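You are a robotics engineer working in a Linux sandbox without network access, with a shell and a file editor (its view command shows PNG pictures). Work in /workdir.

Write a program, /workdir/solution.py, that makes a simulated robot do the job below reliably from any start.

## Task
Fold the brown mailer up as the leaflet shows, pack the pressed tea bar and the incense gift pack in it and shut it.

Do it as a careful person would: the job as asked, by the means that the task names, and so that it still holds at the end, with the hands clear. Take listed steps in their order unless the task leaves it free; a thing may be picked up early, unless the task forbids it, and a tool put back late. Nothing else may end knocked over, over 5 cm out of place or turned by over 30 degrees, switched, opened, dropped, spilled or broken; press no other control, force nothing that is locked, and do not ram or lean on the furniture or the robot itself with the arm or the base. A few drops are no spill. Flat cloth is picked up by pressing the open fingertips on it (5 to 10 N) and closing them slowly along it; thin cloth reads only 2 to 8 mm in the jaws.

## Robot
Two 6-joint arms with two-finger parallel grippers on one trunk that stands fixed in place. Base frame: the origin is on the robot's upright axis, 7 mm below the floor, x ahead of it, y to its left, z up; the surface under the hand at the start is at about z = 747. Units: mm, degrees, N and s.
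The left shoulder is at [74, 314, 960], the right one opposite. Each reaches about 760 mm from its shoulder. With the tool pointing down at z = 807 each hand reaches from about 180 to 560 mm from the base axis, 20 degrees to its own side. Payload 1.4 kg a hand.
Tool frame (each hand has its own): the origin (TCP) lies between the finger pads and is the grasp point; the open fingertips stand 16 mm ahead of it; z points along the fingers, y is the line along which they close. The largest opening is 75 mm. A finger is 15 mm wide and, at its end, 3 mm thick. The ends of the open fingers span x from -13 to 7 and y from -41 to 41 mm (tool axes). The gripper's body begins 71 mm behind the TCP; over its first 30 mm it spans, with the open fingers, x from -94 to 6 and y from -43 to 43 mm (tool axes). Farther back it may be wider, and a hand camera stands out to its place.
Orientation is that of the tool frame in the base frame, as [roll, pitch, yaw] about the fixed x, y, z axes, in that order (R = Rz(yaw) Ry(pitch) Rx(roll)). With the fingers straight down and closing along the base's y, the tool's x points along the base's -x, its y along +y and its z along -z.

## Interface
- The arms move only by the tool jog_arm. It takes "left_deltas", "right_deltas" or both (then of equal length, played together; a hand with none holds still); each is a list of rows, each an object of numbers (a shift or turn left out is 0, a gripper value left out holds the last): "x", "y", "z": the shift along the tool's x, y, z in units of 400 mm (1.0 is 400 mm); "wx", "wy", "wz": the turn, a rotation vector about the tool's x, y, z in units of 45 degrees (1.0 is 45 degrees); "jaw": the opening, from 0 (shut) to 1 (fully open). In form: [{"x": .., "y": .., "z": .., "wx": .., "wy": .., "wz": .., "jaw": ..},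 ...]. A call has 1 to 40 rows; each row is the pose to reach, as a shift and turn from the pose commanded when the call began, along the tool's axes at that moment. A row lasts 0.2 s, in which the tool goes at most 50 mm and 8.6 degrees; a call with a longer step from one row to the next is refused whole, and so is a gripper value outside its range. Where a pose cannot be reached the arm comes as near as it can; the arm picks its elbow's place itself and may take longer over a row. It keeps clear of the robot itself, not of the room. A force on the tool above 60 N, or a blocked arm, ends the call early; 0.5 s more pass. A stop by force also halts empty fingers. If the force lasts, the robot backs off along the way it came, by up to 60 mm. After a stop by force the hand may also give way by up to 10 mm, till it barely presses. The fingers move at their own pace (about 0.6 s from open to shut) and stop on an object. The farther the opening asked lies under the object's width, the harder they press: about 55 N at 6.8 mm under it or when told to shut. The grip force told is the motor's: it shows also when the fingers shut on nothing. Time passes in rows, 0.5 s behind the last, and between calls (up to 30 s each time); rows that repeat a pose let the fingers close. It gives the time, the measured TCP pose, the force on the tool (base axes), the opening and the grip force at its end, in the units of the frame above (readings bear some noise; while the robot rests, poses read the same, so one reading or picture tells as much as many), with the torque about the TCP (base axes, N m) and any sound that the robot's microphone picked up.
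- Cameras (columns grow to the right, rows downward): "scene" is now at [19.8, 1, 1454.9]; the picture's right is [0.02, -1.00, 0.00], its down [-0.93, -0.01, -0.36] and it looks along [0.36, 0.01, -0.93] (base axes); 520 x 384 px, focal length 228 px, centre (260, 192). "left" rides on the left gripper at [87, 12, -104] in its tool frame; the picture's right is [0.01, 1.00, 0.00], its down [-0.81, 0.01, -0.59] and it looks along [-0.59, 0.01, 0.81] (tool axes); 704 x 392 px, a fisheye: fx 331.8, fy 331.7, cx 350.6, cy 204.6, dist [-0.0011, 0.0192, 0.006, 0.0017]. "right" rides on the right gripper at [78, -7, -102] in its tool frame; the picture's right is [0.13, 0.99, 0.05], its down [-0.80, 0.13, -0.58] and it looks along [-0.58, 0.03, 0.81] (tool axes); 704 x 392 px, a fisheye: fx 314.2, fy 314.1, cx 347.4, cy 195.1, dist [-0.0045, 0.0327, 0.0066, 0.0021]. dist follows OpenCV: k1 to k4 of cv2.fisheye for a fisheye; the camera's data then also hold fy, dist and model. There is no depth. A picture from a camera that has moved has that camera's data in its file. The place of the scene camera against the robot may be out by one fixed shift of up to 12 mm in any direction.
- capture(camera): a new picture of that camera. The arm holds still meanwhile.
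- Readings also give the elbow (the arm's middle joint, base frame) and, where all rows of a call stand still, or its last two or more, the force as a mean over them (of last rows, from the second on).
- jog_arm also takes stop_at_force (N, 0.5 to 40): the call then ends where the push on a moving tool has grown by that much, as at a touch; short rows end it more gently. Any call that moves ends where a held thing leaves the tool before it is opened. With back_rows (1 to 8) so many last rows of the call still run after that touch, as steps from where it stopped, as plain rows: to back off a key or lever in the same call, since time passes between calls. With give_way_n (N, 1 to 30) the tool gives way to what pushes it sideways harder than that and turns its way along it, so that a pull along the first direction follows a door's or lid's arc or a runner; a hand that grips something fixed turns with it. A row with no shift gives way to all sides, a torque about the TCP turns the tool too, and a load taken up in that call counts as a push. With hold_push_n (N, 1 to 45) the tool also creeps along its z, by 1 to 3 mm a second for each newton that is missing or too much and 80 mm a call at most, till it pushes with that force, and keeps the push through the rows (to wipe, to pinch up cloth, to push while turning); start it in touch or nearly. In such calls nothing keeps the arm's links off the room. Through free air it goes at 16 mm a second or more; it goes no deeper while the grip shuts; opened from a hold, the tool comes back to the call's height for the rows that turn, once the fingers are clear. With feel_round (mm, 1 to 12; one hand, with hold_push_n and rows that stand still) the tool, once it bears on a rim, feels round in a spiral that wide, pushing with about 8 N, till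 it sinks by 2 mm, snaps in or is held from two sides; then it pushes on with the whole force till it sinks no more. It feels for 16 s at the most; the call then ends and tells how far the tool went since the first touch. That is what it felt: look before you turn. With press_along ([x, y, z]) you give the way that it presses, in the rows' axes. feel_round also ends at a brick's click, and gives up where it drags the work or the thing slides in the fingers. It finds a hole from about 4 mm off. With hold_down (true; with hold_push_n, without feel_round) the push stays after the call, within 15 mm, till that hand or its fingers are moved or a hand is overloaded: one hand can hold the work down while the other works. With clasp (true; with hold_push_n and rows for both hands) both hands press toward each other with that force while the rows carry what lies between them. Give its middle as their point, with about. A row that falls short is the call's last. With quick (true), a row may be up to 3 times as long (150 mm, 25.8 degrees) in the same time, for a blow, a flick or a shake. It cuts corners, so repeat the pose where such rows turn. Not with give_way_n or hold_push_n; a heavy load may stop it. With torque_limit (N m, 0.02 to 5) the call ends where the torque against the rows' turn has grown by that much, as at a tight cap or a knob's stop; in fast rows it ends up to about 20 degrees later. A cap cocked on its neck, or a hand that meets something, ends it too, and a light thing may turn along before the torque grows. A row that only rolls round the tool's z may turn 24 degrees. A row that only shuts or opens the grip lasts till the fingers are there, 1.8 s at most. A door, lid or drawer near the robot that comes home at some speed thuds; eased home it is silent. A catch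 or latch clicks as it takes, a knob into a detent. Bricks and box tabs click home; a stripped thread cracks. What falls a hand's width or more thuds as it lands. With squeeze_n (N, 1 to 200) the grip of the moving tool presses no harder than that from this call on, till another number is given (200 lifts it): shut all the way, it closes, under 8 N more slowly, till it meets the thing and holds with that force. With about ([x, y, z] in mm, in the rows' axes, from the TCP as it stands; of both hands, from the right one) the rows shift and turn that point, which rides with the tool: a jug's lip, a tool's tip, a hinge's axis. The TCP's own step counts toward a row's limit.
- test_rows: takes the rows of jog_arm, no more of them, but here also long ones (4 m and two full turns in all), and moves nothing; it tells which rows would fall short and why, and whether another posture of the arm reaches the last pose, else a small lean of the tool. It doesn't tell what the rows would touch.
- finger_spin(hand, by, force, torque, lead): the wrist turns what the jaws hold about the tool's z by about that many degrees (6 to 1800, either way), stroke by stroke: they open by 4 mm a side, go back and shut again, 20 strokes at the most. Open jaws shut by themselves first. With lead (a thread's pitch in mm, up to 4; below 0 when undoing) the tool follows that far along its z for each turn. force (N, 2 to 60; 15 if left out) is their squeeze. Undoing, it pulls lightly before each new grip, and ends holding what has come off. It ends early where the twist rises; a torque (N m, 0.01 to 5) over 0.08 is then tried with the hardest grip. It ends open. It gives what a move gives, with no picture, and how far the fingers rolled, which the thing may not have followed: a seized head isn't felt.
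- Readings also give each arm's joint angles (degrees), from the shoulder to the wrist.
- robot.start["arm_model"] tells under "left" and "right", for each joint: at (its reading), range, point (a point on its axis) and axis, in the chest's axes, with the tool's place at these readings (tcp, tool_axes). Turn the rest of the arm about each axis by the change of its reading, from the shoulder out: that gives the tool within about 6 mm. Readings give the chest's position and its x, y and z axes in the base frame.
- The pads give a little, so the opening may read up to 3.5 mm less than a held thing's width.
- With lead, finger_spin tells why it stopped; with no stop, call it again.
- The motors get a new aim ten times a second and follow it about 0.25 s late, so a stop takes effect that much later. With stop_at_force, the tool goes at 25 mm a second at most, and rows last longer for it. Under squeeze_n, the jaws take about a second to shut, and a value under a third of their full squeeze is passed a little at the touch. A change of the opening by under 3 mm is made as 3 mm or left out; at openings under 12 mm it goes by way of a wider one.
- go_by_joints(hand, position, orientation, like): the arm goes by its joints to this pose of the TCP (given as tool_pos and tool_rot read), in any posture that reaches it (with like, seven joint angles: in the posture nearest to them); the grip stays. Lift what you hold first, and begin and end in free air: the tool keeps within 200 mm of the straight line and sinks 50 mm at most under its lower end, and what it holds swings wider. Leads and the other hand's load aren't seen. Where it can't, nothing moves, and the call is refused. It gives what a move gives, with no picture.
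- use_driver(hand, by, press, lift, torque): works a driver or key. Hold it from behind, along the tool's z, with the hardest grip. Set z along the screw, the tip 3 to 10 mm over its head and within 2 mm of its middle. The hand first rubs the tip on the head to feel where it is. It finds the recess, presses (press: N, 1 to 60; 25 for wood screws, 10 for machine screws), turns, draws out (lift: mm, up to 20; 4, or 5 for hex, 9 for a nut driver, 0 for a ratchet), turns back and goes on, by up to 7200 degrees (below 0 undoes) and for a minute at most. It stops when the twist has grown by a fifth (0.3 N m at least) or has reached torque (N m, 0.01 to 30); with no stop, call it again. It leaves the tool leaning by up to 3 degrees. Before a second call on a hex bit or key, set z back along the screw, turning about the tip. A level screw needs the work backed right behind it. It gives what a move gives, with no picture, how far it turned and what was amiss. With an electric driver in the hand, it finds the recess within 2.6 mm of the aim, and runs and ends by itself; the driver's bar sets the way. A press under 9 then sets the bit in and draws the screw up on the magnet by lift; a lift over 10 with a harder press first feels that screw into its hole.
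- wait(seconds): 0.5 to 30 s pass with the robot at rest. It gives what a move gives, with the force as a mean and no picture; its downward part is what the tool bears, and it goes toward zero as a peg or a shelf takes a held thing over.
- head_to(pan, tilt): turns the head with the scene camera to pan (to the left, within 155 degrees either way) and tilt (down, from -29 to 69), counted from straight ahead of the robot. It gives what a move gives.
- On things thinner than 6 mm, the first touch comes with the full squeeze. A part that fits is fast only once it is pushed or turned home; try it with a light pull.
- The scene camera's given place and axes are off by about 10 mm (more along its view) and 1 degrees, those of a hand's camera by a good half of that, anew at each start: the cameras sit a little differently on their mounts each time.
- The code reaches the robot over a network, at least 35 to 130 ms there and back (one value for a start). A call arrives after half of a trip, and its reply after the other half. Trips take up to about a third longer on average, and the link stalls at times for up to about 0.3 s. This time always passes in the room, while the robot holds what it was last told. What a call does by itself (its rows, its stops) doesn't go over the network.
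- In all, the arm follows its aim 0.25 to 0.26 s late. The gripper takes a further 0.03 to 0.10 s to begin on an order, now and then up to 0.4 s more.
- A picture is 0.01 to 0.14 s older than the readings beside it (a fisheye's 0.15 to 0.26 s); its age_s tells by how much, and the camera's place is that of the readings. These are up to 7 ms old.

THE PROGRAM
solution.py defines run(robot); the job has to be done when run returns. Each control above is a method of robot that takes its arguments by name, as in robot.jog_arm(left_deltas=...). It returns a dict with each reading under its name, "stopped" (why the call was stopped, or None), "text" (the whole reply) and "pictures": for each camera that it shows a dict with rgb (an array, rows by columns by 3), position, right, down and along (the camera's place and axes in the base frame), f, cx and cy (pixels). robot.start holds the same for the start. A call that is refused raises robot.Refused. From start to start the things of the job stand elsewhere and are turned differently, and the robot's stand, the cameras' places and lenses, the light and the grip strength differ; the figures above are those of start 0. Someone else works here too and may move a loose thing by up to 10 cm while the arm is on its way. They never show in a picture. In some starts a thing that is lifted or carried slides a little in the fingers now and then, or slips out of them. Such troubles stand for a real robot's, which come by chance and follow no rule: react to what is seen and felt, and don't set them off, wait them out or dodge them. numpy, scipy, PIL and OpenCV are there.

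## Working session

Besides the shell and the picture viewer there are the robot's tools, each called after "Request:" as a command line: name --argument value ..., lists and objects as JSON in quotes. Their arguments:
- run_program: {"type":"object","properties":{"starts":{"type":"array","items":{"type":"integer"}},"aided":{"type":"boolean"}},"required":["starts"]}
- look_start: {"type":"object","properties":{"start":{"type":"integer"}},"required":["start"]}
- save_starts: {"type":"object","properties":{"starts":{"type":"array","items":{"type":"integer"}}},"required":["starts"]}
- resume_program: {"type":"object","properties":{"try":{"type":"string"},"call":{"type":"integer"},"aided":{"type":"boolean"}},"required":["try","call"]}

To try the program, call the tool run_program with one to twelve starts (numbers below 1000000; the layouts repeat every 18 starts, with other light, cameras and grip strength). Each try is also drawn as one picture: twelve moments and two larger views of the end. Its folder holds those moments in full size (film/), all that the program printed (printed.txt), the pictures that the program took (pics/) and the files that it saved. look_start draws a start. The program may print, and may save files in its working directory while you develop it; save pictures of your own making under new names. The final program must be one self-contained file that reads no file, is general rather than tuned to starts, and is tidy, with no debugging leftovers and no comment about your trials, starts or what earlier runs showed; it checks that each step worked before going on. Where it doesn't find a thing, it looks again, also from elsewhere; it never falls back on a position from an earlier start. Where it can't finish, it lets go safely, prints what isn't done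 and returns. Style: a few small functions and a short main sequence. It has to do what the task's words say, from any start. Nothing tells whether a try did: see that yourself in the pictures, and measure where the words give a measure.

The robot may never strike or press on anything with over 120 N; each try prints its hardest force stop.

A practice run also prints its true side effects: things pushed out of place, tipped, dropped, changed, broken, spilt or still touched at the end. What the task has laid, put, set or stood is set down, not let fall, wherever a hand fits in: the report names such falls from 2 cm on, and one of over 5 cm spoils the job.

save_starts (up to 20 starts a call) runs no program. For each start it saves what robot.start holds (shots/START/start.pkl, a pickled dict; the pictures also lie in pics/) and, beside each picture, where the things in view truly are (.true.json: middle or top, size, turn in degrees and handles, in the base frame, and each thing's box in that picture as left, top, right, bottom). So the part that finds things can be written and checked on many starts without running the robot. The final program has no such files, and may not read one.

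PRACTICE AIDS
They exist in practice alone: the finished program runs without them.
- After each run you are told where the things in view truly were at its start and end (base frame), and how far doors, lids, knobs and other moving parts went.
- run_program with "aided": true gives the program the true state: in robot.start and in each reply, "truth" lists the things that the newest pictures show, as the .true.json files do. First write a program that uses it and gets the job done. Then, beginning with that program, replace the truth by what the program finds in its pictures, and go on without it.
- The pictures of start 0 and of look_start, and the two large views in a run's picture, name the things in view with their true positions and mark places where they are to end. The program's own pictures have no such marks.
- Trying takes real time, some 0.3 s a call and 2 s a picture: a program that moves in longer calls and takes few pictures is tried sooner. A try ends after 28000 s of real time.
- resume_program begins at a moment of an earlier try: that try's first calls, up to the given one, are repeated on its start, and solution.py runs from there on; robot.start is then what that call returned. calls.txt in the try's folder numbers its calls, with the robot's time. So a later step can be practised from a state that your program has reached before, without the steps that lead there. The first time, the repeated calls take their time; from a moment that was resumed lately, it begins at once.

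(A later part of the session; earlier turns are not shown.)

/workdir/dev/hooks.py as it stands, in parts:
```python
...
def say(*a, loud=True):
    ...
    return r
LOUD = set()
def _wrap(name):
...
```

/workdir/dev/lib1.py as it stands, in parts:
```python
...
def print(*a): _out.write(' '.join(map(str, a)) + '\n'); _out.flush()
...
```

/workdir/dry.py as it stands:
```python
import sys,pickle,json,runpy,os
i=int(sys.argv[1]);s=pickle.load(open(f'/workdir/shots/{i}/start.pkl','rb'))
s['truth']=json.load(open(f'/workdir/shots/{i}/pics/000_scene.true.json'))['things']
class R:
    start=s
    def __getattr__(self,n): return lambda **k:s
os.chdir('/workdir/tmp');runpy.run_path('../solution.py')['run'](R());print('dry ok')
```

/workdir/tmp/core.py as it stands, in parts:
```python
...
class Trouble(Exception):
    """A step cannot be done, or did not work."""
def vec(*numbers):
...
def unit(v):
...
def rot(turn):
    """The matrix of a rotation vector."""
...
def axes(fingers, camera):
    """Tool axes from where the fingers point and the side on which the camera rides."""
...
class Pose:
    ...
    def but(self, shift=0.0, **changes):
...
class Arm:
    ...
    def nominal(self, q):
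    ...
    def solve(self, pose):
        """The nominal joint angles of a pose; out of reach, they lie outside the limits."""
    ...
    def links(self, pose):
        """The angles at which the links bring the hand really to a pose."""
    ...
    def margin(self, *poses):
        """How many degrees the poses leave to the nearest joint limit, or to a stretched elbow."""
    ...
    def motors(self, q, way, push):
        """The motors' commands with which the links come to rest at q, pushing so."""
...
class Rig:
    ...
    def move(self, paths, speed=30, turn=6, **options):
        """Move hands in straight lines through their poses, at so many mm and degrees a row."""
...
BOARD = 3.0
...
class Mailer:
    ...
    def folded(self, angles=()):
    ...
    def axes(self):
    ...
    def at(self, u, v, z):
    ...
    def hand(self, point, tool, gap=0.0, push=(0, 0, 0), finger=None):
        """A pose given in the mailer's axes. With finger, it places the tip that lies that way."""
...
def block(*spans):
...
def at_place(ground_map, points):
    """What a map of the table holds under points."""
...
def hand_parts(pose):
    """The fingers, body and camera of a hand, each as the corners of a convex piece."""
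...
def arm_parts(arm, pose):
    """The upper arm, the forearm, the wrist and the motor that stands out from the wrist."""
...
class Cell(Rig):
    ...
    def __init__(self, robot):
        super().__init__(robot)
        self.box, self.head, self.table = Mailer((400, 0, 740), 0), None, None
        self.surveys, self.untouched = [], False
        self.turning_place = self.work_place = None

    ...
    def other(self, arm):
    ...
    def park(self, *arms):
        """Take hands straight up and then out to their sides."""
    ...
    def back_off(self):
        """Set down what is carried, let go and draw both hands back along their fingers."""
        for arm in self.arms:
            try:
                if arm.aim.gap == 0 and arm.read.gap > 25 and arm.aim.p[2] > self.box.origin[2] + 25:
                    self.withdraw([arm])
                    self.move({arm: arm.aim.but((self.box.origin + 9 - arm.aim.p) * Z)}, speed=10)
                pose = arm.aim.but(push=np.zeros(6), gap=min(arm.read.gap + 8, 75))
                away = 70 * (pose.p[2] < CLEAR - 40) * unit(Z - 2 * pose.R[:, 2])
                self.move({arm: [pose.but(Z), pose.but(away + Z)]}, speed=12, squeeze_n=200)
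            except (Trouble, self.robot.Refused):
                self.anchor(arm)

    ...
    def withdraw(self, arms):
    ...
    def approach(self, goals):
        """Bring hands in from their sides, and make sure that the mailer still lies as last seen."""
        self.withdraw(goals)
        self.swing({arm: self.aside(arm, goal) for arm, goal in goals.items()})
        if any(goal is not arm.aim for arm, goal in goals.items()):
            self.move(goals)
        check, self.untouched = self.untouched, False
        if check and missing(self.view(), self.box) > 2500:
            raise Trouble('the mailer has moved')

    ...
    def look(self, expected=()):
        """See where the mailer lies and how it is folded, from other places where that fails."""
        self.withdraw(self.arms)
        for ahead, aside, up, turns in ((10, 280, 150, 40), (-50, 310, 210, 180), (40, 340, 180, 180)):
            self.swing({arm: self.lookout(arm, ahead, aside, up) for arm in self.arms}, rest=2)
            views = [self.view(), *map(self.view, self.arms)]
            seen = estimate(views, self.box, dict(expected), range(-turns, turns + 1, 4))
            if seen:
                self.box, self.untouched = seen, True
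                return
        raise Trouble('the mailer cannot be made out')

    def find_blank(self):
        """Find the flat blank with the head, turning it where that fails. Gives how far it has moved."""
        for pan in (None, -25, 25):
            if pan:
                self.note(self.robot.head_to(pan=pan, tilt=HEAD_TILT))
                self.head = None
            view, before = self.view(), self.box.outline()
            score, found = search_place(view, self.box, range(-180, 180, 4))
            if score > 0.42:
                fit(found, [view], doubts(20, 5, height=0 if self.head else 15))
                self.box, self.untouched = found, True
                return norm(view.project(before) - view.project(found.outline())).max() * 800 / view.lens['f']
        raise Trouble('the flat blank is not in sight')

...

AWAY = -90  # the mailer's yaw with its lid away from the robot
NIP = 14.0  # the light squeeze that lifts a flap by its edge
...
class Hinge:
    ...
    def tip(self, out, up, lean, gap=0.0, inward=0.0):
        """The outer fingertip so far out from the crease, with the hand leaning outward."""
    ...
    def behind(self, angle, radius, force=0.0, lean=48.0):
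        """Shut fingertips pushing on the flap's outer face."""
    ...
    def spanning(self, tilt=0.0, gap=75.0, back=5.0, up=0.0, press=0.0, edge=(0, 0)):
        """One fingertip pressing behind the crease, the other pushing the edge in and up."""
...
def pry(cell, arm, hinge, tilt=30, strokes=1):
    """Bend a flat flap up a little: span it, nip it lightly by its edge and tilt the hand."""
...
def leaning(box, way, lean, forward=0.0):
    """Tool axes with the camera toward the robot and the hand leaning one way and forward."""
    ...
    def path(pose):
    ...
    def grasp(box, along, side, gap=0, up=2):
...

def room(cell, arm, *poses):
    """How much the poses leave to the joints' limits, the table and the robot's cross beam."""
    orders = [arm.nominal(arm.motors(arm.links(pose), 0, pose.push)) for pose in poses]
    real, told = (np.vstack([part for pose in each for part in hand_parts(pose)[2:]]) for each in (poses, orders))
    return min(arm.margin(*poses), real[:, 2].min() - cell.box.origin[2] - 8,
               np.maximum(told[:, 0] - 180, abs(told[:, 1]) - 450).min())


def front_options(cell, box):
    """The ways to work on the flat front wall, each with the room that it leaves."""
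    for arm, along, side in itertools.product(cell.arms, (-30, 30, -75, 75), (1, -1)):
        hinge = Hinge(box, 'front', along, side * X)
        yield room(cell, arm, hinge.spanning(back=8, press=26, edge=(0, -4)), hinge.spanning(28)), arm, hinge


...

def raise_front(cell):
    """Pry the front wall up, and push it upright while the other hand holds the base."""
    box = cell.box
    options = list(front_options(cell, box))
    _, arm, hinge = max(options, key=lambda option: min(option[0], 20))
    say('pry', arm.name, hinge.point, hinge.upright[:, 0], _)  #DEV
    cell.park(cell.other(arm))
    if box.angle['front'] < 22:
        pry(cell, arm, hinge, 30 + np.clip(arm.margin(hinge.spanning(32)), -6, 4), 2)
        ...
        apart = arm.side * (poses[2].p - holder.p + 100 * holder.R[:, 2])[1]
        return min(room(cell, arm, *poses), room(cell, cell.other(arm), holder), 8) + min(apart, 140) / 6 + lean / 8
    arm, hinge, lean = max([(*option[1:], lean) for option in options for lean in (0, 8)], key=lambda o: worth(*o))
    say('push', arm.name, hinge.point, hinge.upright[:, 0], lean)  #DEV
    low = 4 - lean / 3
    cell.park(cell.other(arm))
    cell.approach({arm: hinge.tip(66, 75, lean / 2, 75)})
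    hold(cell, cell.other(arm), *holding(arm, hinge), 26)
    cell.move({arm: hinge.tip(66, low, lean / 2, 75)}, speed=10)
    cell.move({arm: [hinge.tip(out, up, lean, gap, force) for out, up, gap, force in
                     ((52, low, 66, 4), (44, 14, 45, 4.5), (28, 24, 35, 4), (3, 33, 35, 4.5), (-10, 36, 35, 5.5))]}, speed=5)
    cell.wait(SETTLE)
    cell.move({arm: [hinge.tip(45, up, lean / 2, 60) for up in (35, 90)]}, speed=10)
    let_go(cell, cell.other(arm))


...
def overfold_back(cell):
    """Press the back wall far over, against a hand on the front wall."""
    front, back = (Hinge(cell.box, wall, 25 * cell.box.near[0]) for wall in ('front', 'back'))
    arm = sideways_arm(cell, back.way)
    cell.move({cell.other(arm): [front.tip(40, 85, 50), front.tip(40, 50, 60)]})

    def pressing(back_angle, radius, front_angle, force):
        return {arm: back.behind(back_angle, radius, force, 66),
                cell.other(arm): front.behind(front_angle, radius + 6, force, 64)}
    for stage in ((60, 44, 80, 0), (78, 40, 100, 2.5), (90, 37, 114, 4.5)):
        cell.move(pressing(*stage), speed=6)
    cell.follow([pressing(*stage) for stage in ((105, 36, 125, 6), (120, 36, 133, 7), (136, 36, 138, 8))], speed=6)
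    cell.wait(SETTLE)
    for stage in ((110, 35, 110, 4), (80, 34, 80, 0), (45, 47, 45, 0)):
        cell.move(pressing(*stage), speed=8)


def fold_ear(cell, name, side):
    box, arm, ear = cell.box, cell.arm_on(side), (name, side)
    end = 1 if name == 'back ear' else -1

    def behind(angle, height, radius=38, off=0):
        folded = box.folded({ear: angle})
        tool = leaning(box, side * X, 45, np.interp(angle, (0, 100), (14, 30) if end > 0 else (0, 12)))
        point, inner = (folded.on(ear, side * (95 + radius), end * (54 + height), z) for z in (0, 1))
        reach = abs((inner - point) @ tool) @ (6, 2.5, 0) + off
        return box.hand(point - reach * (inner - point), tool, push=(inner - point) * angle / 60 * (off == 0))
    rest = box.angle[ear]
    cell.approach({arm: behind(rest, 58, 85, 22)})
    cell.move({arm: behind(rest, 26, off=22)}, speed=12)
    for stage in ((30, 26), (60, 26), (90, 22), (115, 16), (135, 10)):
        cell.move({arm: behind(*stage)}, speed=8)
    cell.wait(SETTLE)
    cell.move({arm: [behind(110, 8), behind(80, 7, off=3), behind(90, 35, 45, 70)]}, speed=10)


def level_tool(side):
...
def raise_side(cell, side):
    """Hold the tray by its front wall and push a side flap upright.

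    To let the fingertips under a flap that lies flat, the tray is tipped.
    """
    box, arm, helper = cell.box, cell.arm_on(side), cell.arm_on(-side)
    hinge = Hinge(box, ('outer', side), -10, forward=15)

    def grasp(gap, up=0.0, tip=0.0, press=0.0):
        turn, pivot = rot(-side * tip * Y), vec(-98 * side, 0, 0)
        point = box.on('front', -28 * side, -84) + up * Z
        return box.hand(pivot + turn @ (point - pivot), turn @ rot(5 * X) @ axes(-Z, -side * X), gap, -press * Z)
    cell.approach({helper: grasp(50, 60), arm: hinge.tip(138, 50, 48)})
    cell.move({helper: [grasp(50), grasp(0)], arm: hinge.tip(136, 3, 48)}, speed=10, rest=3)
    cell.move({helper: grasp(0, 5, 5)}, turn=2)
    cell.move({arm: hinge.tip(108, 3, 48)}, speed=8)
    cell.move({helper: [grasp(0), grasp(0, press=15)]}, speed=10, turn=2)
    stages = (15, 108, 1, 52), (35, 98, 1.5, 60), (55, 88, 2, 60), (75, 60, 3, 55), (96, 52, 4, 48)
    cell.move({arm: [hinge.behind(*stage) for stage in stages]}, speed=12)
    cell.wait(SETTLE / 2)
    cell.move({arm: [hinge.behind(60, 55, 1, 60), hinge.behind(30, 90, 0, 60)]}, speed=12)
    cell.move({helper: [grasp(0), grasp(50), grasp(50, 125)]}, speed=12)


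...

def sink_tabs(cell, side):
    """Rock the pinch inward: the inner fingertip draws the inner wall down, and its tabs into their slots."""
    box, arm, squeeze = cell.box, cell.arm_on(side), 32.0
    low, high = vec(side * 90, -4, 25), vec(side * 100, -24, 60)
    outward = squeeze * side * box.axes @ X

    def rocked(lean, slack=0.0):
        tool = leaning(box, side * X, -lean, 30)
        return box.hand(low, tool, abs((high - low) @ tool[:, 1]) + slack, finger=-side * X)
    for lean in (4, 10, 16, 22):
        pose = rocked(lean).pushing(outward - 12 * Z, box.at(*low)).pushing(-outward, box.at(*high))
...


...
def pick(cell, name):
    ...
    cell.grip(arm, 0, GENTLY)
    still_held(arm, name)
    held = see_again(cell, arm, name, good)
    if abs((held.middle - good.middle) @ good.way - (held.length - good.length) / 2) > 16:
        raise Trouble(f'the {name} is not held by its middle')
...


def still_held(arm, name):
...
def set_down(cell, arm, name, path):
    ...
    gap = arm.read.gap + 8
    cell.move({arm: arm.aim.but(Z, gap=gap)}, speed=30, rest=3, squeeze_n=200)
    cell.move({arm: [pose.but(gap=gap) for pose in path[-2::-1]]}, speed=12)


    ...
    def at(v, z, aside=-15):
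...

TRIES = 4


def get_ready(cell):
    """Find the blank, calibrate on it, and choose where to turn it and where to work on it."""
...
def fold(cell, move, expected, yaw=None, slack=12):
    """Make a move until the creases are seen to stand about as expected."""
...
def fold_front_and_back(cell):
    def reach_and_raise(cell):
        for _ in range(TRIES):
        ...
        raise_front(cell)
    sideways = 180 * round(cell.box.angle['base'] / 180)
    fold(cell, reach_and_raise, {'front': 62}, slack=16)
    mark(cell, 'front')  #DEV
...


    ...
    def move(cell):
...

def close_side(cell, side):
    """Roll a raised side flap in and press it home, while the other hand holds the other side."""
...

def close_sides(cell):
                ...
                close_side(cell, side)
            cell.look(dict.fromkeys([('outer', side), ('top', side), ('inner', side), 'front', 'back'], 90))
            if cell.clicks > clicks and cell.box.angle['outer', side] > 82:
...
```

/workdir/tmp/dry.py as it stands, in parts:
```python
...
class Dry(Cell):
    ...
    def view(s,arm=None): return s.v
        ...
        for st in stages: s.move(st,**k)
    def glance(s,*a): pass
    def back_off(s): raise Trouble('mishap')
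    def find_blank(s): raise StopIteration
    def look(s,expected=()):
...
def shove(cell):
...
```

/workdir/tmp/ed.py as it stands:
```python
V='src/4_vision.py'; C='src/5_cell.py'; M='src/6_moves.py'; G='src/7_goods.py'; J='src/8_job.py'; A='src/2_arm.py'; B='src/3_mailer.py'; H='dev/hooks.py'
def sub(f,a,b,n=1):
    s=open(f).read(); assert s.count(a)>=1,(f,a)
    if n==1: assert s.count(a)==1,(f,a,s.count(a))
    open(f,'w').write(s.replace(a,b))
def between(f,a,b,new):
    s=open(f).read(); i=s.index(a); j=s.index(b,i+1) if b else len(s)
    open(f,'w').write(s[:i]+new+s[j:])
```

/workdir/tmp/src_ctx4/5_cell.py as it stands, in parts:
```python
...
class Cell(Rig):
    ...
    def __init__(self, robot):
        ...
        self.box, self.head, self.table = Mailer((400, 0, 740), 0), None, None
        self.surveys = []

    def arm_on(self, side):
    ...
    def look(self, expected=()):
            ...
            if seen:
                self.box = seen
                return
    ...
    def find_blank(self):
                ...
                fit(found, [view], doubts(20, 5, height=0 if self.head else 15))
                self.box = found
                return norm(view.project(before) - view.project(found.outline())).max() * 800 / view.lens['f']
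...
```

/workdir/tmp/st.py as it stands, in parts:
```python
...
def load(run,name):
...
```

```bash
cd /workdir && for k in 0 4; do ./oo 055_start$k | cut -c1-170; done
```

```text
Mon Jan 4 22:12:29 UTC 2027
#### /workdir/runs/055_start0
places [376. -8.] [438. 0.]
cal [0.5 0.7 -4.9] [16] [0.6 0.8 0.7 0.9 0.6 0.7]
> put_aside pressed tea bar left 0 @57 > put_aside incense gift pack right 0 @77  look 91 p32 (835, [0, 0, 0]) [326.9 64. ] -89 err [0.9 1. ] 0.4 |
shove left [-190. -51. 0.] [0. 1. 0.] 95 9.6
 look 101 p36 (897, [0, 0, 0]) [356.5 56.6] -102 err [0.5 1.6] 0.1 |
> raise_front @101 pry right [30. -54. 1.5] [1. 0. 0.] 7.1
push right [75. -54. 1.5] [1. 0. 0.] 8
 look 139 p40 (884, [0, 0, 0]) [356.8 55.7] -101 err [-0.2 1.7] 0.3 | F=58
carry left [-25, -1] 14
 look 153 p44 (751, [0, 4, 0]) [370.7 -33.1] -15 err [0.7 -0.1] -0.1 |
carry right [-25, -1] 3
 look 166 p48 (783, [0, 0, 0]) [378.5 -34.8] -0 err [0.5 0.2] -0.3 |
> overfold_front @166  look 185 p52 (758, [0, 0, 0]) [380.3 -36.4] -0 err [0.3 0.6] -0.2 | F=81
> raise_back @186  look 211 p56 (539, [0, 1648, 0]) [379.1 -42.2] -0 err [-0.9 0.8] -0.4 | B=59 Tk=15
> overfold_back @211  look 232 p59 (494, [0, 2159, 0]) [383.9 -44.9] -1 err [-0.1 1.1] 0.4 | F=83 B=74
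carry right [70, -1] 12
 look 246 p63 (985, [0, 0, 0]) [333.3 -20.2] -75 err [0.3 0.8] 0.3 | B=72
carry left [-25, -1] 3
 look 259 p67 (816, [0, 0, 0]) [393.4 -1.1] -90 err [0.4 0.9] 0.2 | B=70
 look 288 p71 (810, [0, 0, 0]) [395. -2.2] -90 err [0. 0.8] 0.2 | F=78 B=66 Rfe=91 Rbe=83
 look 317 p75 (800, [0, 0, 0]) [396.7 -0.9] -90 err [0.7 1.1] 0.2 | Lfe=90 Lbe=83
> raise_side 1 @318  look 334 p79 (771, [0, 0, 0]) [390.6 3.5] -88 err [0.6 0.5] -0.4 | F=83 Ro=52
> press_ears -1 @336  glance 383 [5.1 -0.6 0. ] -88.9 88.1 83.7
> bend_side 1 @343 > roll_side 1 @350 > sink_tabs 1 @357 359 r[98.9 -2.6 25.1] F[4 -5 13] g12.9/34 | Ri=95.4 Rt=85.1 heard: click, click
> press_home 1 @365  look 374 p86 (901, [0, 0, 0]) [394.6 1.2] -89 err [0.6 0.2] 0.3 Rt=-6 | F=91 B=88 Rfe=90 Rbe=90 Ro=90 Rt=90 Ri=90
> raise_side -1 @375  look 391 p90 (857, [0, 0, 0]) [393.6 -3.2] -90 err [0.6 0.8] 0.1 Rt=-6 | F=88 Lo=50
> press_home 1 @393  glance 351 [-0.1 1.1 0. ] -89.9 87.0 87.0
> bend_side -1 @398 > roll_side -1 @404 > sink_tabs -1 @411 413 l[-96. -3.3 24.4] F[-3 -3 12] g12.6/35 | Li=94.7 Lt=85.8 heard: click, click
> press_home -1 @419  look 428 p97 (905, [0, 0, 0]) [394.5 -0.8] -89 err [0.5 1.2] 0.6 Rt=-6 | F=89 B=89 Lbe=90 Lo=90 Lt=90 Li=89
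> lay_in pressed tea bar left @438  look 449 p103 (903, [0, 0, 0]) [396.7 -0.7] -89 err [0.7 1.3] -0.3 Rt=-6 |
packed at [14.1 31.1 0. ]
> lay_in incense gift pack right @462  look 472 p110 (906, [0, 0, 0]) [393.8 -4.1] -90 err [0.8 0.9] 0.4 Rt=-6 |
packed at [-17.2 -12.7 0. ]
> press_home -1 @476 > fold_wing 1 @480  look 498 p117 (835, [0, 0, 0]) [392.9 -5.8] -91 err [0.9 0.2] -0.7 Rt=-6 Lw=5 | Rw=89
> press_home 1 @498 > fold_wing -1 @502  look 520 p123 (786, [0, 0, 0]) [392. -4.5] -90 err [1. 0.5] 0.4 Rt=-6 | Lw=90
> fold_tuck @521  look 541 p127 (822, [0, 0, 0]) [392.1 -4.7] -90 err [0.1 0.3] 0.3 Rt=-6 | Tk=54
> shut_lid @544  look 581 p133 (885, [0, 23, 47]) [392.6 -5.6] -90 err [0.6 0.4] 0.2 Rt=-6 | B=91 Lid=91 Tk=88
END 585 | true F=89 B=91 Lid=91 Tk=88 Rfe=90 Rbe=90 Ro=90 Rt=90 Ri=90 Rw=89 Lfe=90 Lbe=90 Lo=90 Lt=90 Li=89 Lw=90
Mon Jan 4 22:12:29 UTC 2027
#### /workdir/runs/055_start4
places [384. 0.] [438. 0.]
cal [1.9 -1.1 -3.6] [16] [0.8 0.5 0.8 1.1 1.2 0.9]
> put_aside pressed tea bar right 0 @57 > put_aside incense gift pack left 0 @77  look 91 p32 (790, [0, 0, 0]) [382.1 62.2] -4 err [3.1 -0.8] -0.3 |
> raise_front @92 pry left [-30. -54. 1.5] [-1. 0. 0.] 30.4
push right [30. -54. 1.5] [-1. 0. 0.] 8
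 look 129 p36 (783, [0, 0, 0]) [381.7 63.1] -4 err [1.7 -1.9] -0.5 | F=58
carry right [-25, -1] 4
 look 143 p40 (787, [0, 0, 0]) [385.1 -26.4] -0 err [2.1 -1.4] -0.0 |
> overfold_front @143  look 162 p44 (758, [0, 0, 0]) [385. -26.4] -0 err [2. -1.4] -0.0 | F=80
> raise_back @163 171 l[-34. 245.3 11.1] F[0 1 1] g65.9/0 | Tk=14 M(384, -29, 745, 0, 0) left hand out of reach, approached as far as the arm can: row 1 (row 1: the arm c
 look 188 p48 (569, [0, 1132, 0]) [385.3 -31. ] 0 err [1.3 -2. ] 0.2 Lid=5 Tk=-4 | B=61 Tk=14
> overfold_back @188  look 210 p51 (530, [0, 1590, 0]) [388.5 -34.3] 0 err [1.5 -2.3] 0.3 Lid=6 | F=84 B=75
> overfold_back @210  look 231 p54 (579, [0, 1588, 0]) [387.6 -31.9] 1 err [0.6 -1.9] -0.2 Lid=5 | B=81
carry right [70, -1] 12
 look 245 p58 (854, [0, 0, 0]) [341.2 -9.7] -74 err [2.2 -0.7] -0.5 | B=79
carry left [-25, -1] 3
 look 258 p62 (856, [0, 0, 0]) [389.9 -2. ] -91 err [1.9 -1. ] 0.3 |
 look 287 p66 (860, [0, 0, 0]) [389.9 -2. ] -91 err [2.9 -1. ] 0.3 | F=79 B=71 Rfe=87 Rbe=89
 look 316 p70 (845, [0, 0, 0]) [390.6 -2.1] -91 err [3.6 -1.1] 0.4 | F=76 Lfe=90 Lbe=86
> raise_side 1 @317  look 333 p74 (784, [0, 0, 0]) [383. 1.8] -90 err [3. -1.2] -0.4 | F=84 Ro=51
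> press_ears -1 @335  glance 432 [4.1 0. 0. ] -90.2 87.0 85.3
> bend_side 1 @342 > roll_side 1 @349 > sink_tabs 1 @356 358 r[102. -7.6 20.3] F[1 -2 10] g13.7/36 | Ri=100.6 Rt=79.8 M(384, -2, 745, -91, 0) heard: click, click
> press_home 1 @364  look 373 p81 (917, [0, 0, 0]) [385.6 -3.1] -91 err [3.6 -1.1] -0.3 Ri=10 | F=91 B=89 Rfe=90 Ro=90 Rt=90 Ri=89 Lfe=84 Lbe=81
> raise_side -1 @374  look 390 p85 (891, [0, 0, 0]) [385.2 -9.2] -93 err [3.2 -2.2] 0.2 Ri=12 | F=88 Lfe=90 Lbe=86 Lo=50
> press_home 1 @392  glance 327 [-0.4 1.7 0. ] -92.6 86.8 87.4
> bend_side -1 @397 > roll_side -1 @403 > sink_tabs -1 @410 412 l[-96.5 -3.8 23.6] F[-3 0 11] g12.1/36 | Li=96.7 Lt=83.8 heard: click, click
> press_home -1 @418  look 427 p92 (889, [0, 0, 0]) [385.1 -4.6] -93 err [2.1 1.4] -0.0 Ri=15 Lo=4 | F=89 Lbe=90 Lo=90 Lt=90 Li=89
> lay_in pressed tea bar right @437  look 448 p98 (857, [0, 0, 0]) [389.7 -6.2] -93 err [2.7 -0.2] -0.0 Ri=15 |
packed at [-20.6 27.6 0. ]
> lay_in incense gift pack left @461  look 471 p105 (930, [0, 0, 0]) [385.3 -4.6] -93 err [3.3 -1.6] -0.3 Ri=15 |
packed at [10.4 -13.4 0. ]
> press_home -1 @475 > fold_wing 1 @479  look 497 p112 (861, [0, 0, 0]) [381.5 -5. ] -96 err [2.5 -1. ] 0.0 Ri=15 | Rw=89
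> press_home 1 @497 > fold_wing -1 @501  look 520 p118 (789, [0, 0, 0]) [380.6 -3.9] -95 err [2.6 -0.9] -0.3 Ri=16 | Lw=90
> fold_tuck @521  look 541 p122 (836, [0, 0, 0]) [381.1 -3.6] -95 err [3.1 -1.6] -0.1 Rt=-4 Ri=17 | Tk=55
> shut_lid @544  look 583 p128 (874, [0, 2, 5]) [380.8 -3.9] -95 err [2.8 -1.9] -0.1 Rt=-4 Ri=17 | B=91 Lid=91 Tk=88
END 587 | true F=89 B=91 Lid=91 Tk=88 Rfe=90 Rbe=90 Ro=90 Rt=90 Ri=89 Rw=89 Lfe=90 Lbe=90 Lo=90 Lt=90 Li=89 Lw=90
```

```bash
cd /workdir && cat tmp/st.py; ./a 055_start3 107 114 | cut -c1-330; for k in 6 8; do ./oo 055_start$k | cut -c1-170 | grep -v "^carry\|packed"; done
```

```text
import pickle,glob,sys,numpy as np
sys.path.insert(0,'/workdir/tmp')
exec(open('/workdir/tmp/core.py').read())
np.set_printoptions(precision=1,suppress=True,linewidth=200)
say=print
def load(run,name):
    s=pickle.load(open(glob.glob(f'/workdir/runs/{run}')[0]+f'/state_{name}.pkl','rb'))
    c=Cell.__new__(Cell); c.left,c.right=c.arms=Arm('left',1),Arm('right',-1); c.__dict__|=s['d']
    c.box=Mailer(s['box'][0],0); c.box.angle=s['box'][1]
    c.table = Table.__new__(Table); c.table.to_edge, c.table.to_leaflet, c.table.outline = s['table'][0].astype(np.float32), 2 * s['table'][1].astype(np.float32), s['table'][2]
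    for a,(e,w,m,aim,cmd,ad) in zip(c.arms,s['arms']): a.errors,a.way,a.mount,a.aim,a.command,a.adrift=e,w,m,Pose(*aim),Pose(*cmd),ad
    return c
107 l[-75.8 -84. 78.2] F[0 -2 -1] g75.0/0 | 
108 r[170.7 107.1 81.6] F[0 0 1] g0.0/38 | 
109 r[46.8 21. 82.2] F[0 2 0] g0.0/38 | 
110 r[43.9 21. 4.6] F[1 -1 3] g0.0/39 | M(346, -148, 742, -125, 0)
111 r[46.8 22.8 0.8] F[-2 0 14] g0.0/38 | right hand out of reach, approached as far as the arm can: row 4 (row 4: the arm would meet the robot's body; short by 19.0 mm and 5.0 degrees)
MISHAP a hand fell short
112 l[-74.6 -86.1 145.6] F[0 -1 -1] g75.0/0 | 
113 r[47.1 22. 4.6] F[-4 -1 10] g7.0/0 | M(345, -151, 742, -125, 0) right hand out of reach, approached as far as the arm can: row 2 (row 2: the arm would meet the robot's body; short by 9.0 mm and 0.0 degrees)
114 | 
Mon Jan 4 22:14:00 UTC 2027
#### /workdir/runs/055_start6
places [380. 4.] [426. 8.]
cal [6.8 -2.2 -1.5] [14] [0.5 0.6 0.9 0.8 0.9 0.5]
> put_aside incense gift pack left 0 @56  look 70 p25 (771, [0, 0, 0]) [421.4 -39.9] 109 err [7.4 -1.9] -0.1 |
shove right [-224. 30. 0.] [1. 0. 0.] 35 16.8
 look 80 p29 (804, [0, 0, 0]) [408.3 -11.5] 110 err [7.3 -1.5] 0.0 |
> raise_front @80 pry left [75. -54. 1.5] [1. 0. 0.] 23.2
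push left [30. -54. 1.5] [1. 0. 0.] 0
106 r[9.9 40.2 80.6] F[-2 2 0] g0.0/35 | right hand out of reach, approached as far as the arm can: row 8 (row 8: the arm would meet the other arm; short by 14.0 mm and 0
MISHAP a hand fell short
 look 115 p33 (765, [0, 0, 0]) [411.6 -10.4] 110 err [6.6 -1.4] -0.4 | F=27
> raise_front @115 pry left [75. -54. 1.5] [1. 0. 0.] 21.4
push left [75. -54. 1.5] [1. 0. 0.] 8
 look 136 p37 (814, [0, 0, 0]) [410.4 -10.6] 110 err [6.4 -1.6] -0.1 | F=58
 look 150 p41 (750, [0, 0, 0]) [376.1 38.6] 180 err [6.1 -0.4] -0.1 |
> overfold_front @150  look 169 p45 (752, [0, 0, 0]) [375.8 38.5] 180 err [5.8 -0.5] -0.1 | F=80
> raise_back @170  look 195 p49 (498, [0, 0, 1888]) [374.4 38. ] 180 err [4.4 -0. ] 0.0 B=-4 Lid=6 Tk=-4 | F=76 B=64 Tk=12
> overfold_back @195  look 217 p52 (493, [0, 0, 2328]) [375.8 41.2] 180 err [5.8 -1.8] -0.2 Lid=5 | F=82 B=78
 look 231 p56 (960, [0, 0, 0]) [335.8 18.3] -105 err [5.8 -1.7] -0.2 | B=75
 look 244 p60 (844, [0, 0, 0]) [382.3 8.1] -90 err [6.3 -0.9] 0.1 |
 look 273 p64 (822, [0, 0, 0]) [383.7 8.3] -90 err [7.7 -0.7] 0.1 | F=77 B=68 Rfe=90 Rbe=86
 look 302 p68 (812, [0, 0, 0]) [383.5 8.1] -90 err [7.5 -0.9] 0.2 | F=75 Lfe=88 Lbe=84
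> raise_side 1 @303  look 319 p72 (766, [0, 0, 0]) [376.6 9.5] -89 err [6.6 -1.5] -0.1 | F=83 Ro=52
> press_ears -1 @321  glance 315 [-0.5 -1.3 0. ] -89.1 87.0 84.9
> bend_side 1 @333 > roll_side 1 @340 > sink_tabs 1 @349 351 r[97.6 -1.8 24. ] F[2 -1 11] g12.9/34 | Ri=98.5 Rt=81.9 heard: click, click
> press_home 1 @357  look 366 p79 (895, [0, 0, 0]) [379.2 7.4] -90 err [6.2 -2.6] -0.1 | F=88 B=87 Rbe=90 Ro=90 Rt=91 Ri=90
> raise_side -1 @367  look 383 p83 (853, [0, 0, 0]) [378.5 6.6] -91 err [5.5 -2.4] -0.3 | Lo=51
> press_home 1 @385  glance 297 [-1. 1.8 0. ] -91.4 87.0 87.5
> bend_side -1 @390 > roll_side -1 @396 > sink_tabs -1 @405 407 l[-95. -1.9 24.9] F[-2 0 12] g12.1/35 | Li=98.9 Lt=81.5 heard: click, click
> press_home -1 @413  look 422 p90 (926, [0, 0, 0]) [378.9 7.5] -91 err [5.9 -1.5] -0.3 | F=89 B=89 Lfe=90 Lbe=90 Lo=90 Lt=91 Li=89
> lay_in pressed tea bar right @432  look 443 p96 (909, [0, 0, 0]) [384.2 7.5] -91 err [6.2 -1.5] -0.4 |
> lay_in incense gift pack left @456  look 466 p103 (933, [0, 0, 374]) [382.6 6.9] -92 err [6.6 -2.1] 0.2 |
> press_home -1 @470 > fold_wing 1 @474  look 492 p110 (856, [0, 0, 198]) [382. 6.8] -92 err [7. -1.2] -0.4 | Rw=85
> press_home -1 @492 > fold_wing 1 @496  look 515 p116 (860, [0, 0, 211]) [382.4 6.4] -92 err [6.4 -1.6] -0.3 | Rw=90
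> press_home 1 @515 > fold_wing -1 @519  look 537 p122 (875, [0, 0, 218]) [381.3 6.8] -91 err [6.3 -2.2] -0.1 | Lw=86
> fold_tuck @538  look 558 p126 (925, [0, 0, 184]) [381.4 7.4] -91 err [6.4 -1.6] -0.2 | Tk=54
> press_home 1 @559 > fold_wing -1 @563  look 582 p132 (935, [0, 0, 243]) [381.9 7.4] -91 err [6.9 -1.6] -0.1 | Rw=87 Lw=92
> shut_lid @584  look 621 p138 (922, [0, 49, 199]) [381.7 7.4] -91 err [6.7 -1.6] 0.1 | B=91 Lid=91 Tk=88 Rw=89
END 625 | true F=89 B=91 Lid=91 Tk=88 Rfe=90 Rbe=90 Ro=90 Rt=90 Ri=89 Rw=89 Lfe=90 Lbe=90 Lo=90 Lt=90 Li=89 Lw=91
Mon Jan 4 22:14:00 UTC 2027
#### /workdir/runs/055_start8
places [352. 0.] [438. 0.]
cal [8.8 -1.4 -3.4] [16] [0.4 0.5 0.7 0.8 0.8 0.5]
> put_aside pressed tea bar right 0 @57 > put_aside incense gift pack left -15 @77  look 91 p32 (769, [0, 0, 0]) [331.4 -93.3] -136 err [9.4 -1.3] -0.3 |
> raise_front @92 pry right [-75. -54. 1.5] [1. 0. 0.] 25.5
push left [-75. -54. 1.5] [1. 0. 0.] 8
 look 129 p36 (801, [0, 0, 0]) [329.9 -91.2] -136 err [8.9 -1.2] 0.2 | F=61
 look 143 p40 (747, [0, 0, 0]) [357.3 33.2] -179 err [9.3 -0.8] -0.3 |
> overfold_front @143  look 163 p44 (726, [0, 0, 0]) [357.6 33.4] -179 err [9.6 -0.6] -0.4 | F=81
> raise_back @164  look 189 p48 (517, [0, 0, 2206]) [355.9 33. ] -180 err [7.9 1. ] -0.6 B=-5 Lid=7 | F=77 B=63 Tk=12
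> overfold_back @189  look 212 p51 (491, [0, 0, 2672]) [355.5 34.3] -180 err [7.5 -0.7] -0.1 B=-5 Lid=6 | F=83 B=78
 look 226 p55 (903, [0, 0, 0]) [305.9 13.5] -106 err [7.9 -1.5] 0.2 Lw=5 | B=76
 look 239 p59 (832, [0, 0, 0]) [395.1 -0.7] -90 err [9.1 -1.7] 0.1 |
 look 268 p63 (807, [0, 0, 0]) [395.4 -0.6] -90 err [9.4 -1.6] 0.2 | F=78 B=69 Rfe=89 Rbe=85
 look 297 p67 (786, [0, 0, 0]) [395.3 -0.3] -90 err [9.3 -1.3] 0.1 | F=76 Lfe=91 Lbe=86
> raise_side 1 @298  look 314 p71 (791, [0, 0, 0]) [390.8 2.1] -90 err [8.8 -0.9] -0.7 | F=83 Ro=52
> press_ears -1 @316  glance 338 [-0.9 -1.1 0. ] -89.5 87.0 86.0
> bend_side 1 @327 > roll_side 1 @334 > sink_tabs 1 @343 345 r[97.2 -2.1 22.6] F[2 -1 11] g12.2/36 | Ri=97.1 Rfe=90 Rt=83.4 Rbe=90 F=89 heard: click, click
> press_home 1 @351  look 360 p78 (860, [0, 0, 0]) [394.4 -0.5] -93 err [8.4 -2.5] 0.2 | F=89 B=88 Rbe=90 Ro=90 Rt=90 Ri=90 Lfe=88
> raise_side -1 @361  look 377 p82 (800, [0, 0, 0]) [393.2 -2.4] -93 err [9.2 -2.4] -0.3 | F=87 Lfe=91 Lo=51
> press_home 1 @379  glance 362 [-0.7 1.3 0. ] -93.5 86.8 87.8
> bend_side -1 @384 > roll_side -1 @390 > sink_tabs -1 @399 401 l[-99.6 -1.5 24.8] F[-3 -1 12] g12.9/35 | Li=95.1 Lt=85.3 heard: click, click
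> press_home -1 @407  look 416 p89 (870, [0, 0, 0]) [393.2 -0.7] -94 err [9.2 -1.7] -0.5 | F=89 B=89 Lbe=90 Lo=90 Lt=90 Li=90
> lay_in pressed tea bar right @426  look 437 p95 (940, [0, 0, 0]) [394. -1.] -93 err [9. -2.] -0.5 |
> lay_in incense gift pack left @450  look 460 p102 (951, [0, 0, 0]) [391.7 -1.3] -93 err [9.7 -2.3] -0.4 |
> press_home -1 @464 > fold_wing 1 @468  look 486 p109 (931, [0, 0, 0]) [391.4 -1.8] -94 err [9.4 -1.8] 0.1 | Rw=87
> press_home 1 @486 > fold_wing -1 @490  look 508 p115 (882, [0, 0, 0]) [390.7 -0.8] -93 err [9.7 -1.8] -0.3 | Lw=88
> fold_tuck @509  look 529 p119 (942, [0, 0, 0]) [391.3 -0.2] -93 err [9.3 -2.2] -0.4 Li=5 | Tk=54 Lt=94 Li=86
> press_home -1 @530 > fold_wing 1 @534  look 553 p125 (923, [0, 0, 0]) [391.6 -0.7] -93 err [9.6 -2.7] -0.4 Tk=-5 Li=5 | Rw=92
> shut_lid @555  look 588 p131 (886, [0, 9, 39]) [391.6 -0.7] -93 err [9.6 -2.7] -0.4 Li=5 | B=91 Lid=91 Tk=88
END 592 | true F=89 B=91 Lid=91 Tk=88 Rfe=90 Rbe=90 Ro=90 Rt=90 Ri=89 Rw=92 Lfe=90 Lbe=90 Lo=90 Lt=94 Li=86 Lw=89
```

```bash
cd /workdir && cat > tmp/c2.py <<'E'
exec(open('tmp/st.py').read())
c=load('055_start3','room'); c.box.origin[:2]=(339.3,-150.8); c.box.angle['base']=-126; box=c.box
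arm=c.right
for lean,fw in ((45,0),(35,0),(45,15),(45,30),(35,20)):
  for f in (0,13,19.5,26):
    pose=box.hand(vec(45,20,3),leaning(box,X,lean,fw),push=-f*Z)
    o=arm.nominal(arm.motors(arm.links(pose),0,pose.push))
    print(lean,fw,f,arm.solve(o),round(room(c,arm,pose)),[ (n,p[p[:,0].argmin()].round()) for n,p in zip('body neck cam upper fore wrist motor'.split(),hand_parts(o)[2:]+arm_parts(arm,o)) if n in('cam','wrist','neck')])
E
python3 tmp/c2.py
```

```text
45 0 0 [ -7.2  30.2 153.9 -32.9  51.   36.5] -7 [('neck', array([ 230., -354.,  877.])), ('cam', array([ 173., -238.,  828.])), ('wrist', array([ 220., -325.,  939.]))]
45 0 13 [ -7.2  32.4 154.9 -27.5  61.1  33.8] -25 [('neck', array([ 215., -349.,  877.])), ('cam', array([ 155., -239.,  819.])), ('wrist', array([ 215., -324.,  932.]))]
45 0 19.5 [ -7.2  33.5 155.4 -24.8  66.1  32.4] -36 [('neck', array([ 208., -346.,  878.])), ('cam', array([ 144., -241.,  815.])), ('wrist', array([ 213., -324.,  929.]))]
45 0 26 [ -7.2  34.6 155.9 -22.2  71.1  31.1] -47 [('neck', array([ 202., -343.,  879.])), ('cam', array([ 133., -243.,  813.])), ('wrist', array([ 210., -323.,  925.]))]
35 0 0 [ -2.1  24.4 150.  -18.9  60.9  38.1] 3 [('neck', array([ 244., -332.,  907.])), ('cam', array([ 183., -224.,  848.])), ('wrist', array([ 239., -308.,  962.]))]
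35 0 13 [ -2.1  26.7 151.4 -14.   69.6  35.8] -17 [('neck', array([ 230., -328.,  905.])), ('cam', array([ 163., -227.,  839.])), ('wrist', array([ 234., -307.,  953.]))]
35 0 19.5 [ -2.1  27.9 152.  -11.5  73.9  34.7] -28 [('neck', array([ 224., -326.,  904.])), ('cam', array([ 152., -230.,  836.])), ('wrist', array([ 231., -307.,  948.]))]
35 0 26 [ -2.1  29.1 152.7  -9.1  78.3  33.6] -40 [('neck', array([ 218., -324.,  904.])), ('cam', array([ 140., -233.,  835.])), ('wrist', array([ 228., -307.,  944.]))]
45 15 0 [ -0.9  32.8 167.5 -65.3  65.1  49.4] -21 [('neck', array([ 184., -317.,  874.])), ('cam', array([ 159., -198.,  807.])), ('wrist', array([ 161., -302.,  931.]))]
45 15 13 [ -0.9  35.1 168.5 -53.7  71.6  46.7] -54 [('neck', array([ 164., -314.,  875.])), ('cam', array([ 126., -202.,  803.])), ('wrist', array([ 156., -302.,  927.]))]
45 15 19.5 [ -0.9  36.3 169.  -47.9  74.9  45.3] -72 [('neck', array([ 154., -312.,  877.])), ('cam', array([ 108., -205.,  804.])), ('wrist', array([ 153., -302.,  926.]))]
45 15 26 [ -0.9  37.5 169.5 -42.1  78.1  44. ] -91 [('neck', array([ 145., -311.,  880.])), ('cam', array([  89., -208.,  807.])), ('wrist', array([ 150., -302.,  924.]))]
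45 30 0 [  11.5   49.1  175.1 -100.3   86.8   60.3] -33 [('neck', array([ 147., -272.,  860.])), ('cam', array([ 156., -158.,  783.])), ('wrist', array([ 117., -282.,  915.]))]
45 30 13 [ 11.5  51.6 175.7 -83.7  89.2  57.6] -74 [('neck', array([ 125., -277.,  861.])), ('cam', array([ 106., -174.,  771.])), ('wrist', array([ 113., -283.,  914.]))]
45 30 19.5 [ 11.5  52.9 176.  -75.4  90.3  56.3] -100 [('neck', array([ 114., -279.,  864.])), ('cam', array([  80., -182.,  772.])), ('wrist', array([ 111., -283.,  913.]))]
45 30 26 [ 11.5  54.1 176.3 -67.2  91.5  54.9] -127 [('neck', array([ 104., -281.,  869.])), ('cam', array([  53., -191.,  778.])), ('wrist', array([ 108., -283.,  912.]))]
35 20 0 [  8.5  21.9 166.8 -51.2  81.1  52.6] -16 [('neck', array([ 185., -282.,  899.])), ('cam', array([ 164., -174.,  815.])), ('wrist', array([ 166., -279.,  954.]))]
35 20 13 [  8.5  24.3 168.4 -38.9  85.   50.4] -60 [('neck', array([ 163., -284.,  899.])), ('cam', array([ 120., -187.,  811.])), ('wrist', array([ 159., -280.,  948.]))]
35 20 19.5 [  8.5  25.6 169.2 -32.7  87.   49.3] -83 [('neck', array([ 152., -285.,  901.])), ('cam', array([  97., -193.,  815.])), ('wrist', array([ 155., -281.,  946.]))]
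35 20 26 [  8.5  26.8 169.9 -26.6  89.   48.1] -105 [('neck', array([ 143., -286.,  905.])), ('cam', array([  75., -200.,  821.])), ('wrist', array([ 152., -281.,  944.]))]
```

```bash
cd /workdir && python3 - <<'E'
import sys; sys.path.insert(0,'tmp')
from ed import *
# squeeze limit is lifted only once the fingers are open
sub(G,"""    cell.move({arm: arm.aim.but(Z, gap=gap)}, speed=30, rest=3, squeeze_n=200)
    cell.move({arm: [pose.but(gap=gap) for pose in path[-2::-1]]}, speed=12)""",
"""    cell.move({arm: arm.aim.but(Z, gap=gap)}, speed=30, rest=4)
    cell.move({arm: [pose.but(gap=gap) for pose in path[-2::-1]]}, speed=12, squeeze_n=200)""")
sub(C,"""                self.move({arm: [pose.but(Z), pose.but(away + Z)]}, speed=12, squeeze_n=200)""",
"""                self.move({arm: pose.but(Z)}, rest=4)
                self.move({arm: pose.but(away + Z)}, speed=12, squeeze_n=200)""")
# check at every approach
sub(C,"""        self.surveys, self.untouched = [], False
""","""        self.surveys = []
""")
between(C,"        check, self.untouched","    def glance",'''        self.check()

    def check(self):
        """Make sure that the mailer still lies as last seen."""
        if missing(self.view(), self.box) > 1800:
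            raise Trouble('the mailer has moved')

''')
sub(C,'"""Bring hands in from their sides, and make sure that the mailer still lies as last seen."""','"""Bring hands in from their sides."""')
sub(C,"self.box, self.untouched = seen, True","self.box = seen")
sub(C,"self.box, self.untouched = found, True","self.box = found")
sub(G,"""    still_held(arm, name)
    cell.move({arm: [at(*path[0], 200), at(*path[0])]}, speed=20)
""","""    for aside in (200, 110, -15):
        still_held(arm, name)
        cell.move({arm: at(*path[0], aside)}, speed=20)
        cell.check()
""")
sub(M,"""    cell.move({arm: [behind(110, 8), behind(80, 7, off=3), behind(90, 35, 45, 70)]}, speed=10)
""","""    cell.move({arm: [behind(110, 8), behind(80, 7, off=3), behind(90, 35, 45, 70)]}, speed=10)
    cell.box = box.folded({ear: 86})
""")
sub(M,"""speed=10, rest=3)
    cell.move({helper: grasp(0, 5, 5)}, turn=2)""","""speed=10, rest=3)
    cell.check()
    cell.move({helper: grasp(0, 5, 5)}, turn=2)""")
sub(M,"""front.tip(40, 50, 60)]})
""","""front.tip(40, 50, 60)]})
    cell.check()
""")
sub(J,"""        sink_tabs(cell, side)
""","""        sink_tabs(cell, side)
        cell.box = cell.box.folded(rolled(side))
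""")
sub(J,"""def close_side(cell, side):""","""def rolled(side):
    return dict.fromkeys([('outer', side), ('top', side), ('inner', side), 'front', 'back'], 90)


def close_side(cell, side):""")
sub(J,"cell.look(dict.fromkeys([('outer', side), ('top', side), ('inner', side), 'front', 'back'], 90))","cell.look(rolled(side))")
# generic pair of pusher and holder
between(M,"def room(","def front_options",'''def as_told(arm, pose):
    return arm.nominal(arm.motors(arm.links(pose), 0, pose.push)).but(gap=pose.gap)


def room(cell, arm, *poses):
    """How much the poses leave to the joints' limits, the table and the robot's cross beam."""
    real, told = (np.vstack([part for pose in each for part in hand_parts(pose)[2:]])
                  for each in (poses, [as_told(arm, pose) for pose in poses]))
    return min(arm.margin(*poses), real[:, 2].min() - cell.box.origin[2] - 8,
               np.maximum(told[:, 0] - 180, abs(told[:, 1]) - 450).min())


def extents(arm, *poses):
    """How far each piece of the arm extends in many directions, as it stands and as it is told."""
    ways = unit(block(*[range(-2, 3)] * 3))
    return np.array([(part @ ways.T).max(0) for pose in poses for each in (pose, as_told(arm, pose))
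                     for part in hand_parts(each) + arm_parts(arm, each)[1:]])


def gap_between(one, other):
    return -(one[:, None] + other[:, ::-1]).min(2).max()


''')
between(M,"def raise_front(","    cell.move({arm: hinge.tip(66, low",'''def pry_front(cell):
    """Bring the front wall within reach, and pry it up."""
    for _ in range(TRIES):
        space, arm, hinge = max(front_options(cell, cell.box), key=lambda option: min(option[0], 20))
        if space > 4:
            break
        shove(cell)
        cell.look()
    else:
        raise Trouble('the front wall is out of reach')
    say('pry', arm.name, hinge.point, hinge.upright[:, 0], space)  #DEV
    cell.park(cell.other(arm))
    pry(cell, arm, hinge, 30 + np.clip(arm.margin(hinge.spanning(32)), -6, 4), 2)


def push_and_hold(cell):
    """The best pair of ways for one hand to push the front wall and the other to hold the base behind it."""
    box, pushes, holds = cell.box, [], {arm: [] for arm in cell.arms}
    for (_, arm, hinge), lean in itertools.product(front_options(cell, box), (0, 8)):
        poses = hinge.tip(66, 75, lean / 2, 75), hinge.tip(62, 0, lean, 72), hinge.tip(-10, 36, lean, 35, 5.5)
        pushes.append((min(room(cell, arm, *poses), 8) + lean / 8, extents(arm, *poses), arm, hinge, lean))
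    for arm, u, way, lean, camera in itertools.product(
            cell.arms, range(-60, 61, 20), (X, X + Y, Y, Y - X, -X), (45, 30), (X, -X, -Y)):
        point, tool = vec(u, 32, BOARD), rot(lean * np.cross(Z, unit(way))) @ axes(-Z, camera)
        pose = box.hand(point, tool, push=-26 * Z)
        space = min(room(cell, arm, pose, box.hand(point + 80 * Z, tool)), 8,
                    at_place(cell.table.to_leaflet, arm_parts(arm, pose)[3] - 30 * X).min() - 15)
        holds[arm].append((space, extents(arm, pose), point, tool))

    def worth(push, hold):
        return push[0] + hold[0] + min(gap_between(push[1], hold[1]), 20) / 2 - abs(push[3].point - hold[2])[0] / 20
    pairs = [(push, hold) for push in pushes for hold in holds[cell.other(push[2])] if min(push[0], hold[0]) > -5]
    if not pairs:
        raise Trouble('there is no room for both hands')
    push, hold = max(pairs, key=lambda pair: worth(*pair))
    say('push', push[2].name, push[3].point[0], push[3].upright[0, 0], push[4], push[0], 'hold', hold[2][0], hold[3][:, 2], hold[3][:, 0], float(hold[0]), 'gap', gap_between(push[1], hold[1]))  #DEV
    return *push[2:], *hold[2:]


def raise_front(cell):
    """Push the front wall upright while the other hand holds the base."""
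    arm, hinge, lean, point, tool = push_and_hold(cell)
    hold(cell, cell.other(arm), point, tool, 26)
    cell.approach({arm: hinge.tip(66, 75, lean / 2, 75)})
''')
sub(M,"hinge.tip(66, low, lean / 2, 75)","hinge.tip(66, 4 - lean / 3, lean / 2, 75)")
sub(M,"""for up in (35, 90)]}, speed=10)
""","""for up in (35, 90)]}, speed=10)
    cell.withdraw([arm])
""")
between(J,"    def reach_and_raise","    sideways = 180","")
sub(J,"    fold(cell, reach_and_raise, {'front': 62}, slack=16)","    fold(cell, pry_front, {'front': 27})\n    fold(cell, raise_front, {'front': 62}, slack=16)")
sub(J,"TRIES = 4\n\n\n","")
sub(M,"AWAY = -90","TRIES = 4\nAWAY = -90")
sub(H,"LOUD = set()","""_miss = missing
def missing(view, mailer):
    r = _miss(view, mailer)
    if r > 250 and sys._getframe(1).f_code.co_name == 'check': say('  MISSING', SPY.n, round(r), 'pic', len(SPY.pics) - 1)
    return r
LOUD = set()""")
sub('tmp/dry.py',"    def glance(s,*a): pass","    def glance(s,*a): pass\n    def check(s): pass")
E
./mk full; STOP=3 ./dd > /dev/null; cat tmp/d1.txt tmp/d2.txt | grep -v places | cut -c1-200
```

```text
LAYOUT 0
    shove right [190. -51.   0.] [0. 1. 0.] 65 5.480910425844348
    pry left [ 75.  -54.    1.5] [-1.  0.  0.] 4.652231172852851
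    push left -30.0 -0.9999999999989999 8 9.0 hold 40.0 [-0.7  0.  -0.7] [ 0. -1.  0.] 8.0 gap 26.164827875441063
Traceback (most recent call last):
  File "/workdir/tmp/dry.py", line 90, in <module>
    for k in eval(sys.argv[1]): job(k)
                                ~~~^^^
  File "/workdir/tmp/dry.py", line 83, in job
    for n,f in STEPS[:STOP]: f(c)
                             ~^^^
  File "/workdir/tmp/core.py", line 1789, in fold_front_and_back
    fold(cell, raise_front, {'front': 62}, slack=16)
    ~~~~^^^^^^^^^^^^^^^^^^^^^^^^^^^^^^^^^^^^^^^^^^^^
  File "/workdir/tmp/core.py", line 1782, in fold
    move(cell)
    ~~~~^^^^^^
  File "/workdir/tmp/core.py", line 1319, in raise_front
    ((52, low, 66, 4), (44, 14, 45, 4.5), (28, 24, 35, 4), (3, 33, 35, 4.5), (-10, 36, 35, 5.5))]}, speed=5)
          ^^^
NameError: name 'low' is not defined. Did you mean: 'pow'?
LAYOUT 9
    pry right [ 30.  -54.    1.5] [1. 0. 0.] 25.503839299886934
    push left 75.0 0.9999999999989999 8 9.0 hold 20.0 [ 0.  -0.7 -0.7] [1. 0. 0.] 8.0 gap 19.640899142173865
Traceback (most recent call last):
  File "/workdir/tmp/dry.py", line 90, in <module>
    for k in eval(sys.argv[1]): job(k)
                                ~~~^^^
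  File "/workdir/tmp/dry.py", line 83, in job
    for n,f in STEPS[:STOP]: f(c)
                             ~^^^
  File "/workdir/tmp/core.py", line 1789, in fold_front_and_back
    fold(cell, raise_front, {'front': 62}, slack=16)
    ~~~~^^^^^^^^^^^^^^^^^^^^^^^^^^^^^^^^^^^^^^^^^^^^
  File "/workdir/tmp/core.py", line 1782, in fold
    move(cell)
    ~~~~^^^^^^
  File "/workdir/tmp/core.py", line 1319, in raise_front
    ((52, low, 66, 4), (44, 14, 45, 4.5), (28, 24, 35, 4), (3, 33, 35, 4.5), (-10, 36, 35, 5.5))]}, speed=5)
          ^^^
NameError: name 'low' is not defined. Did you mean: 'pow'?
```

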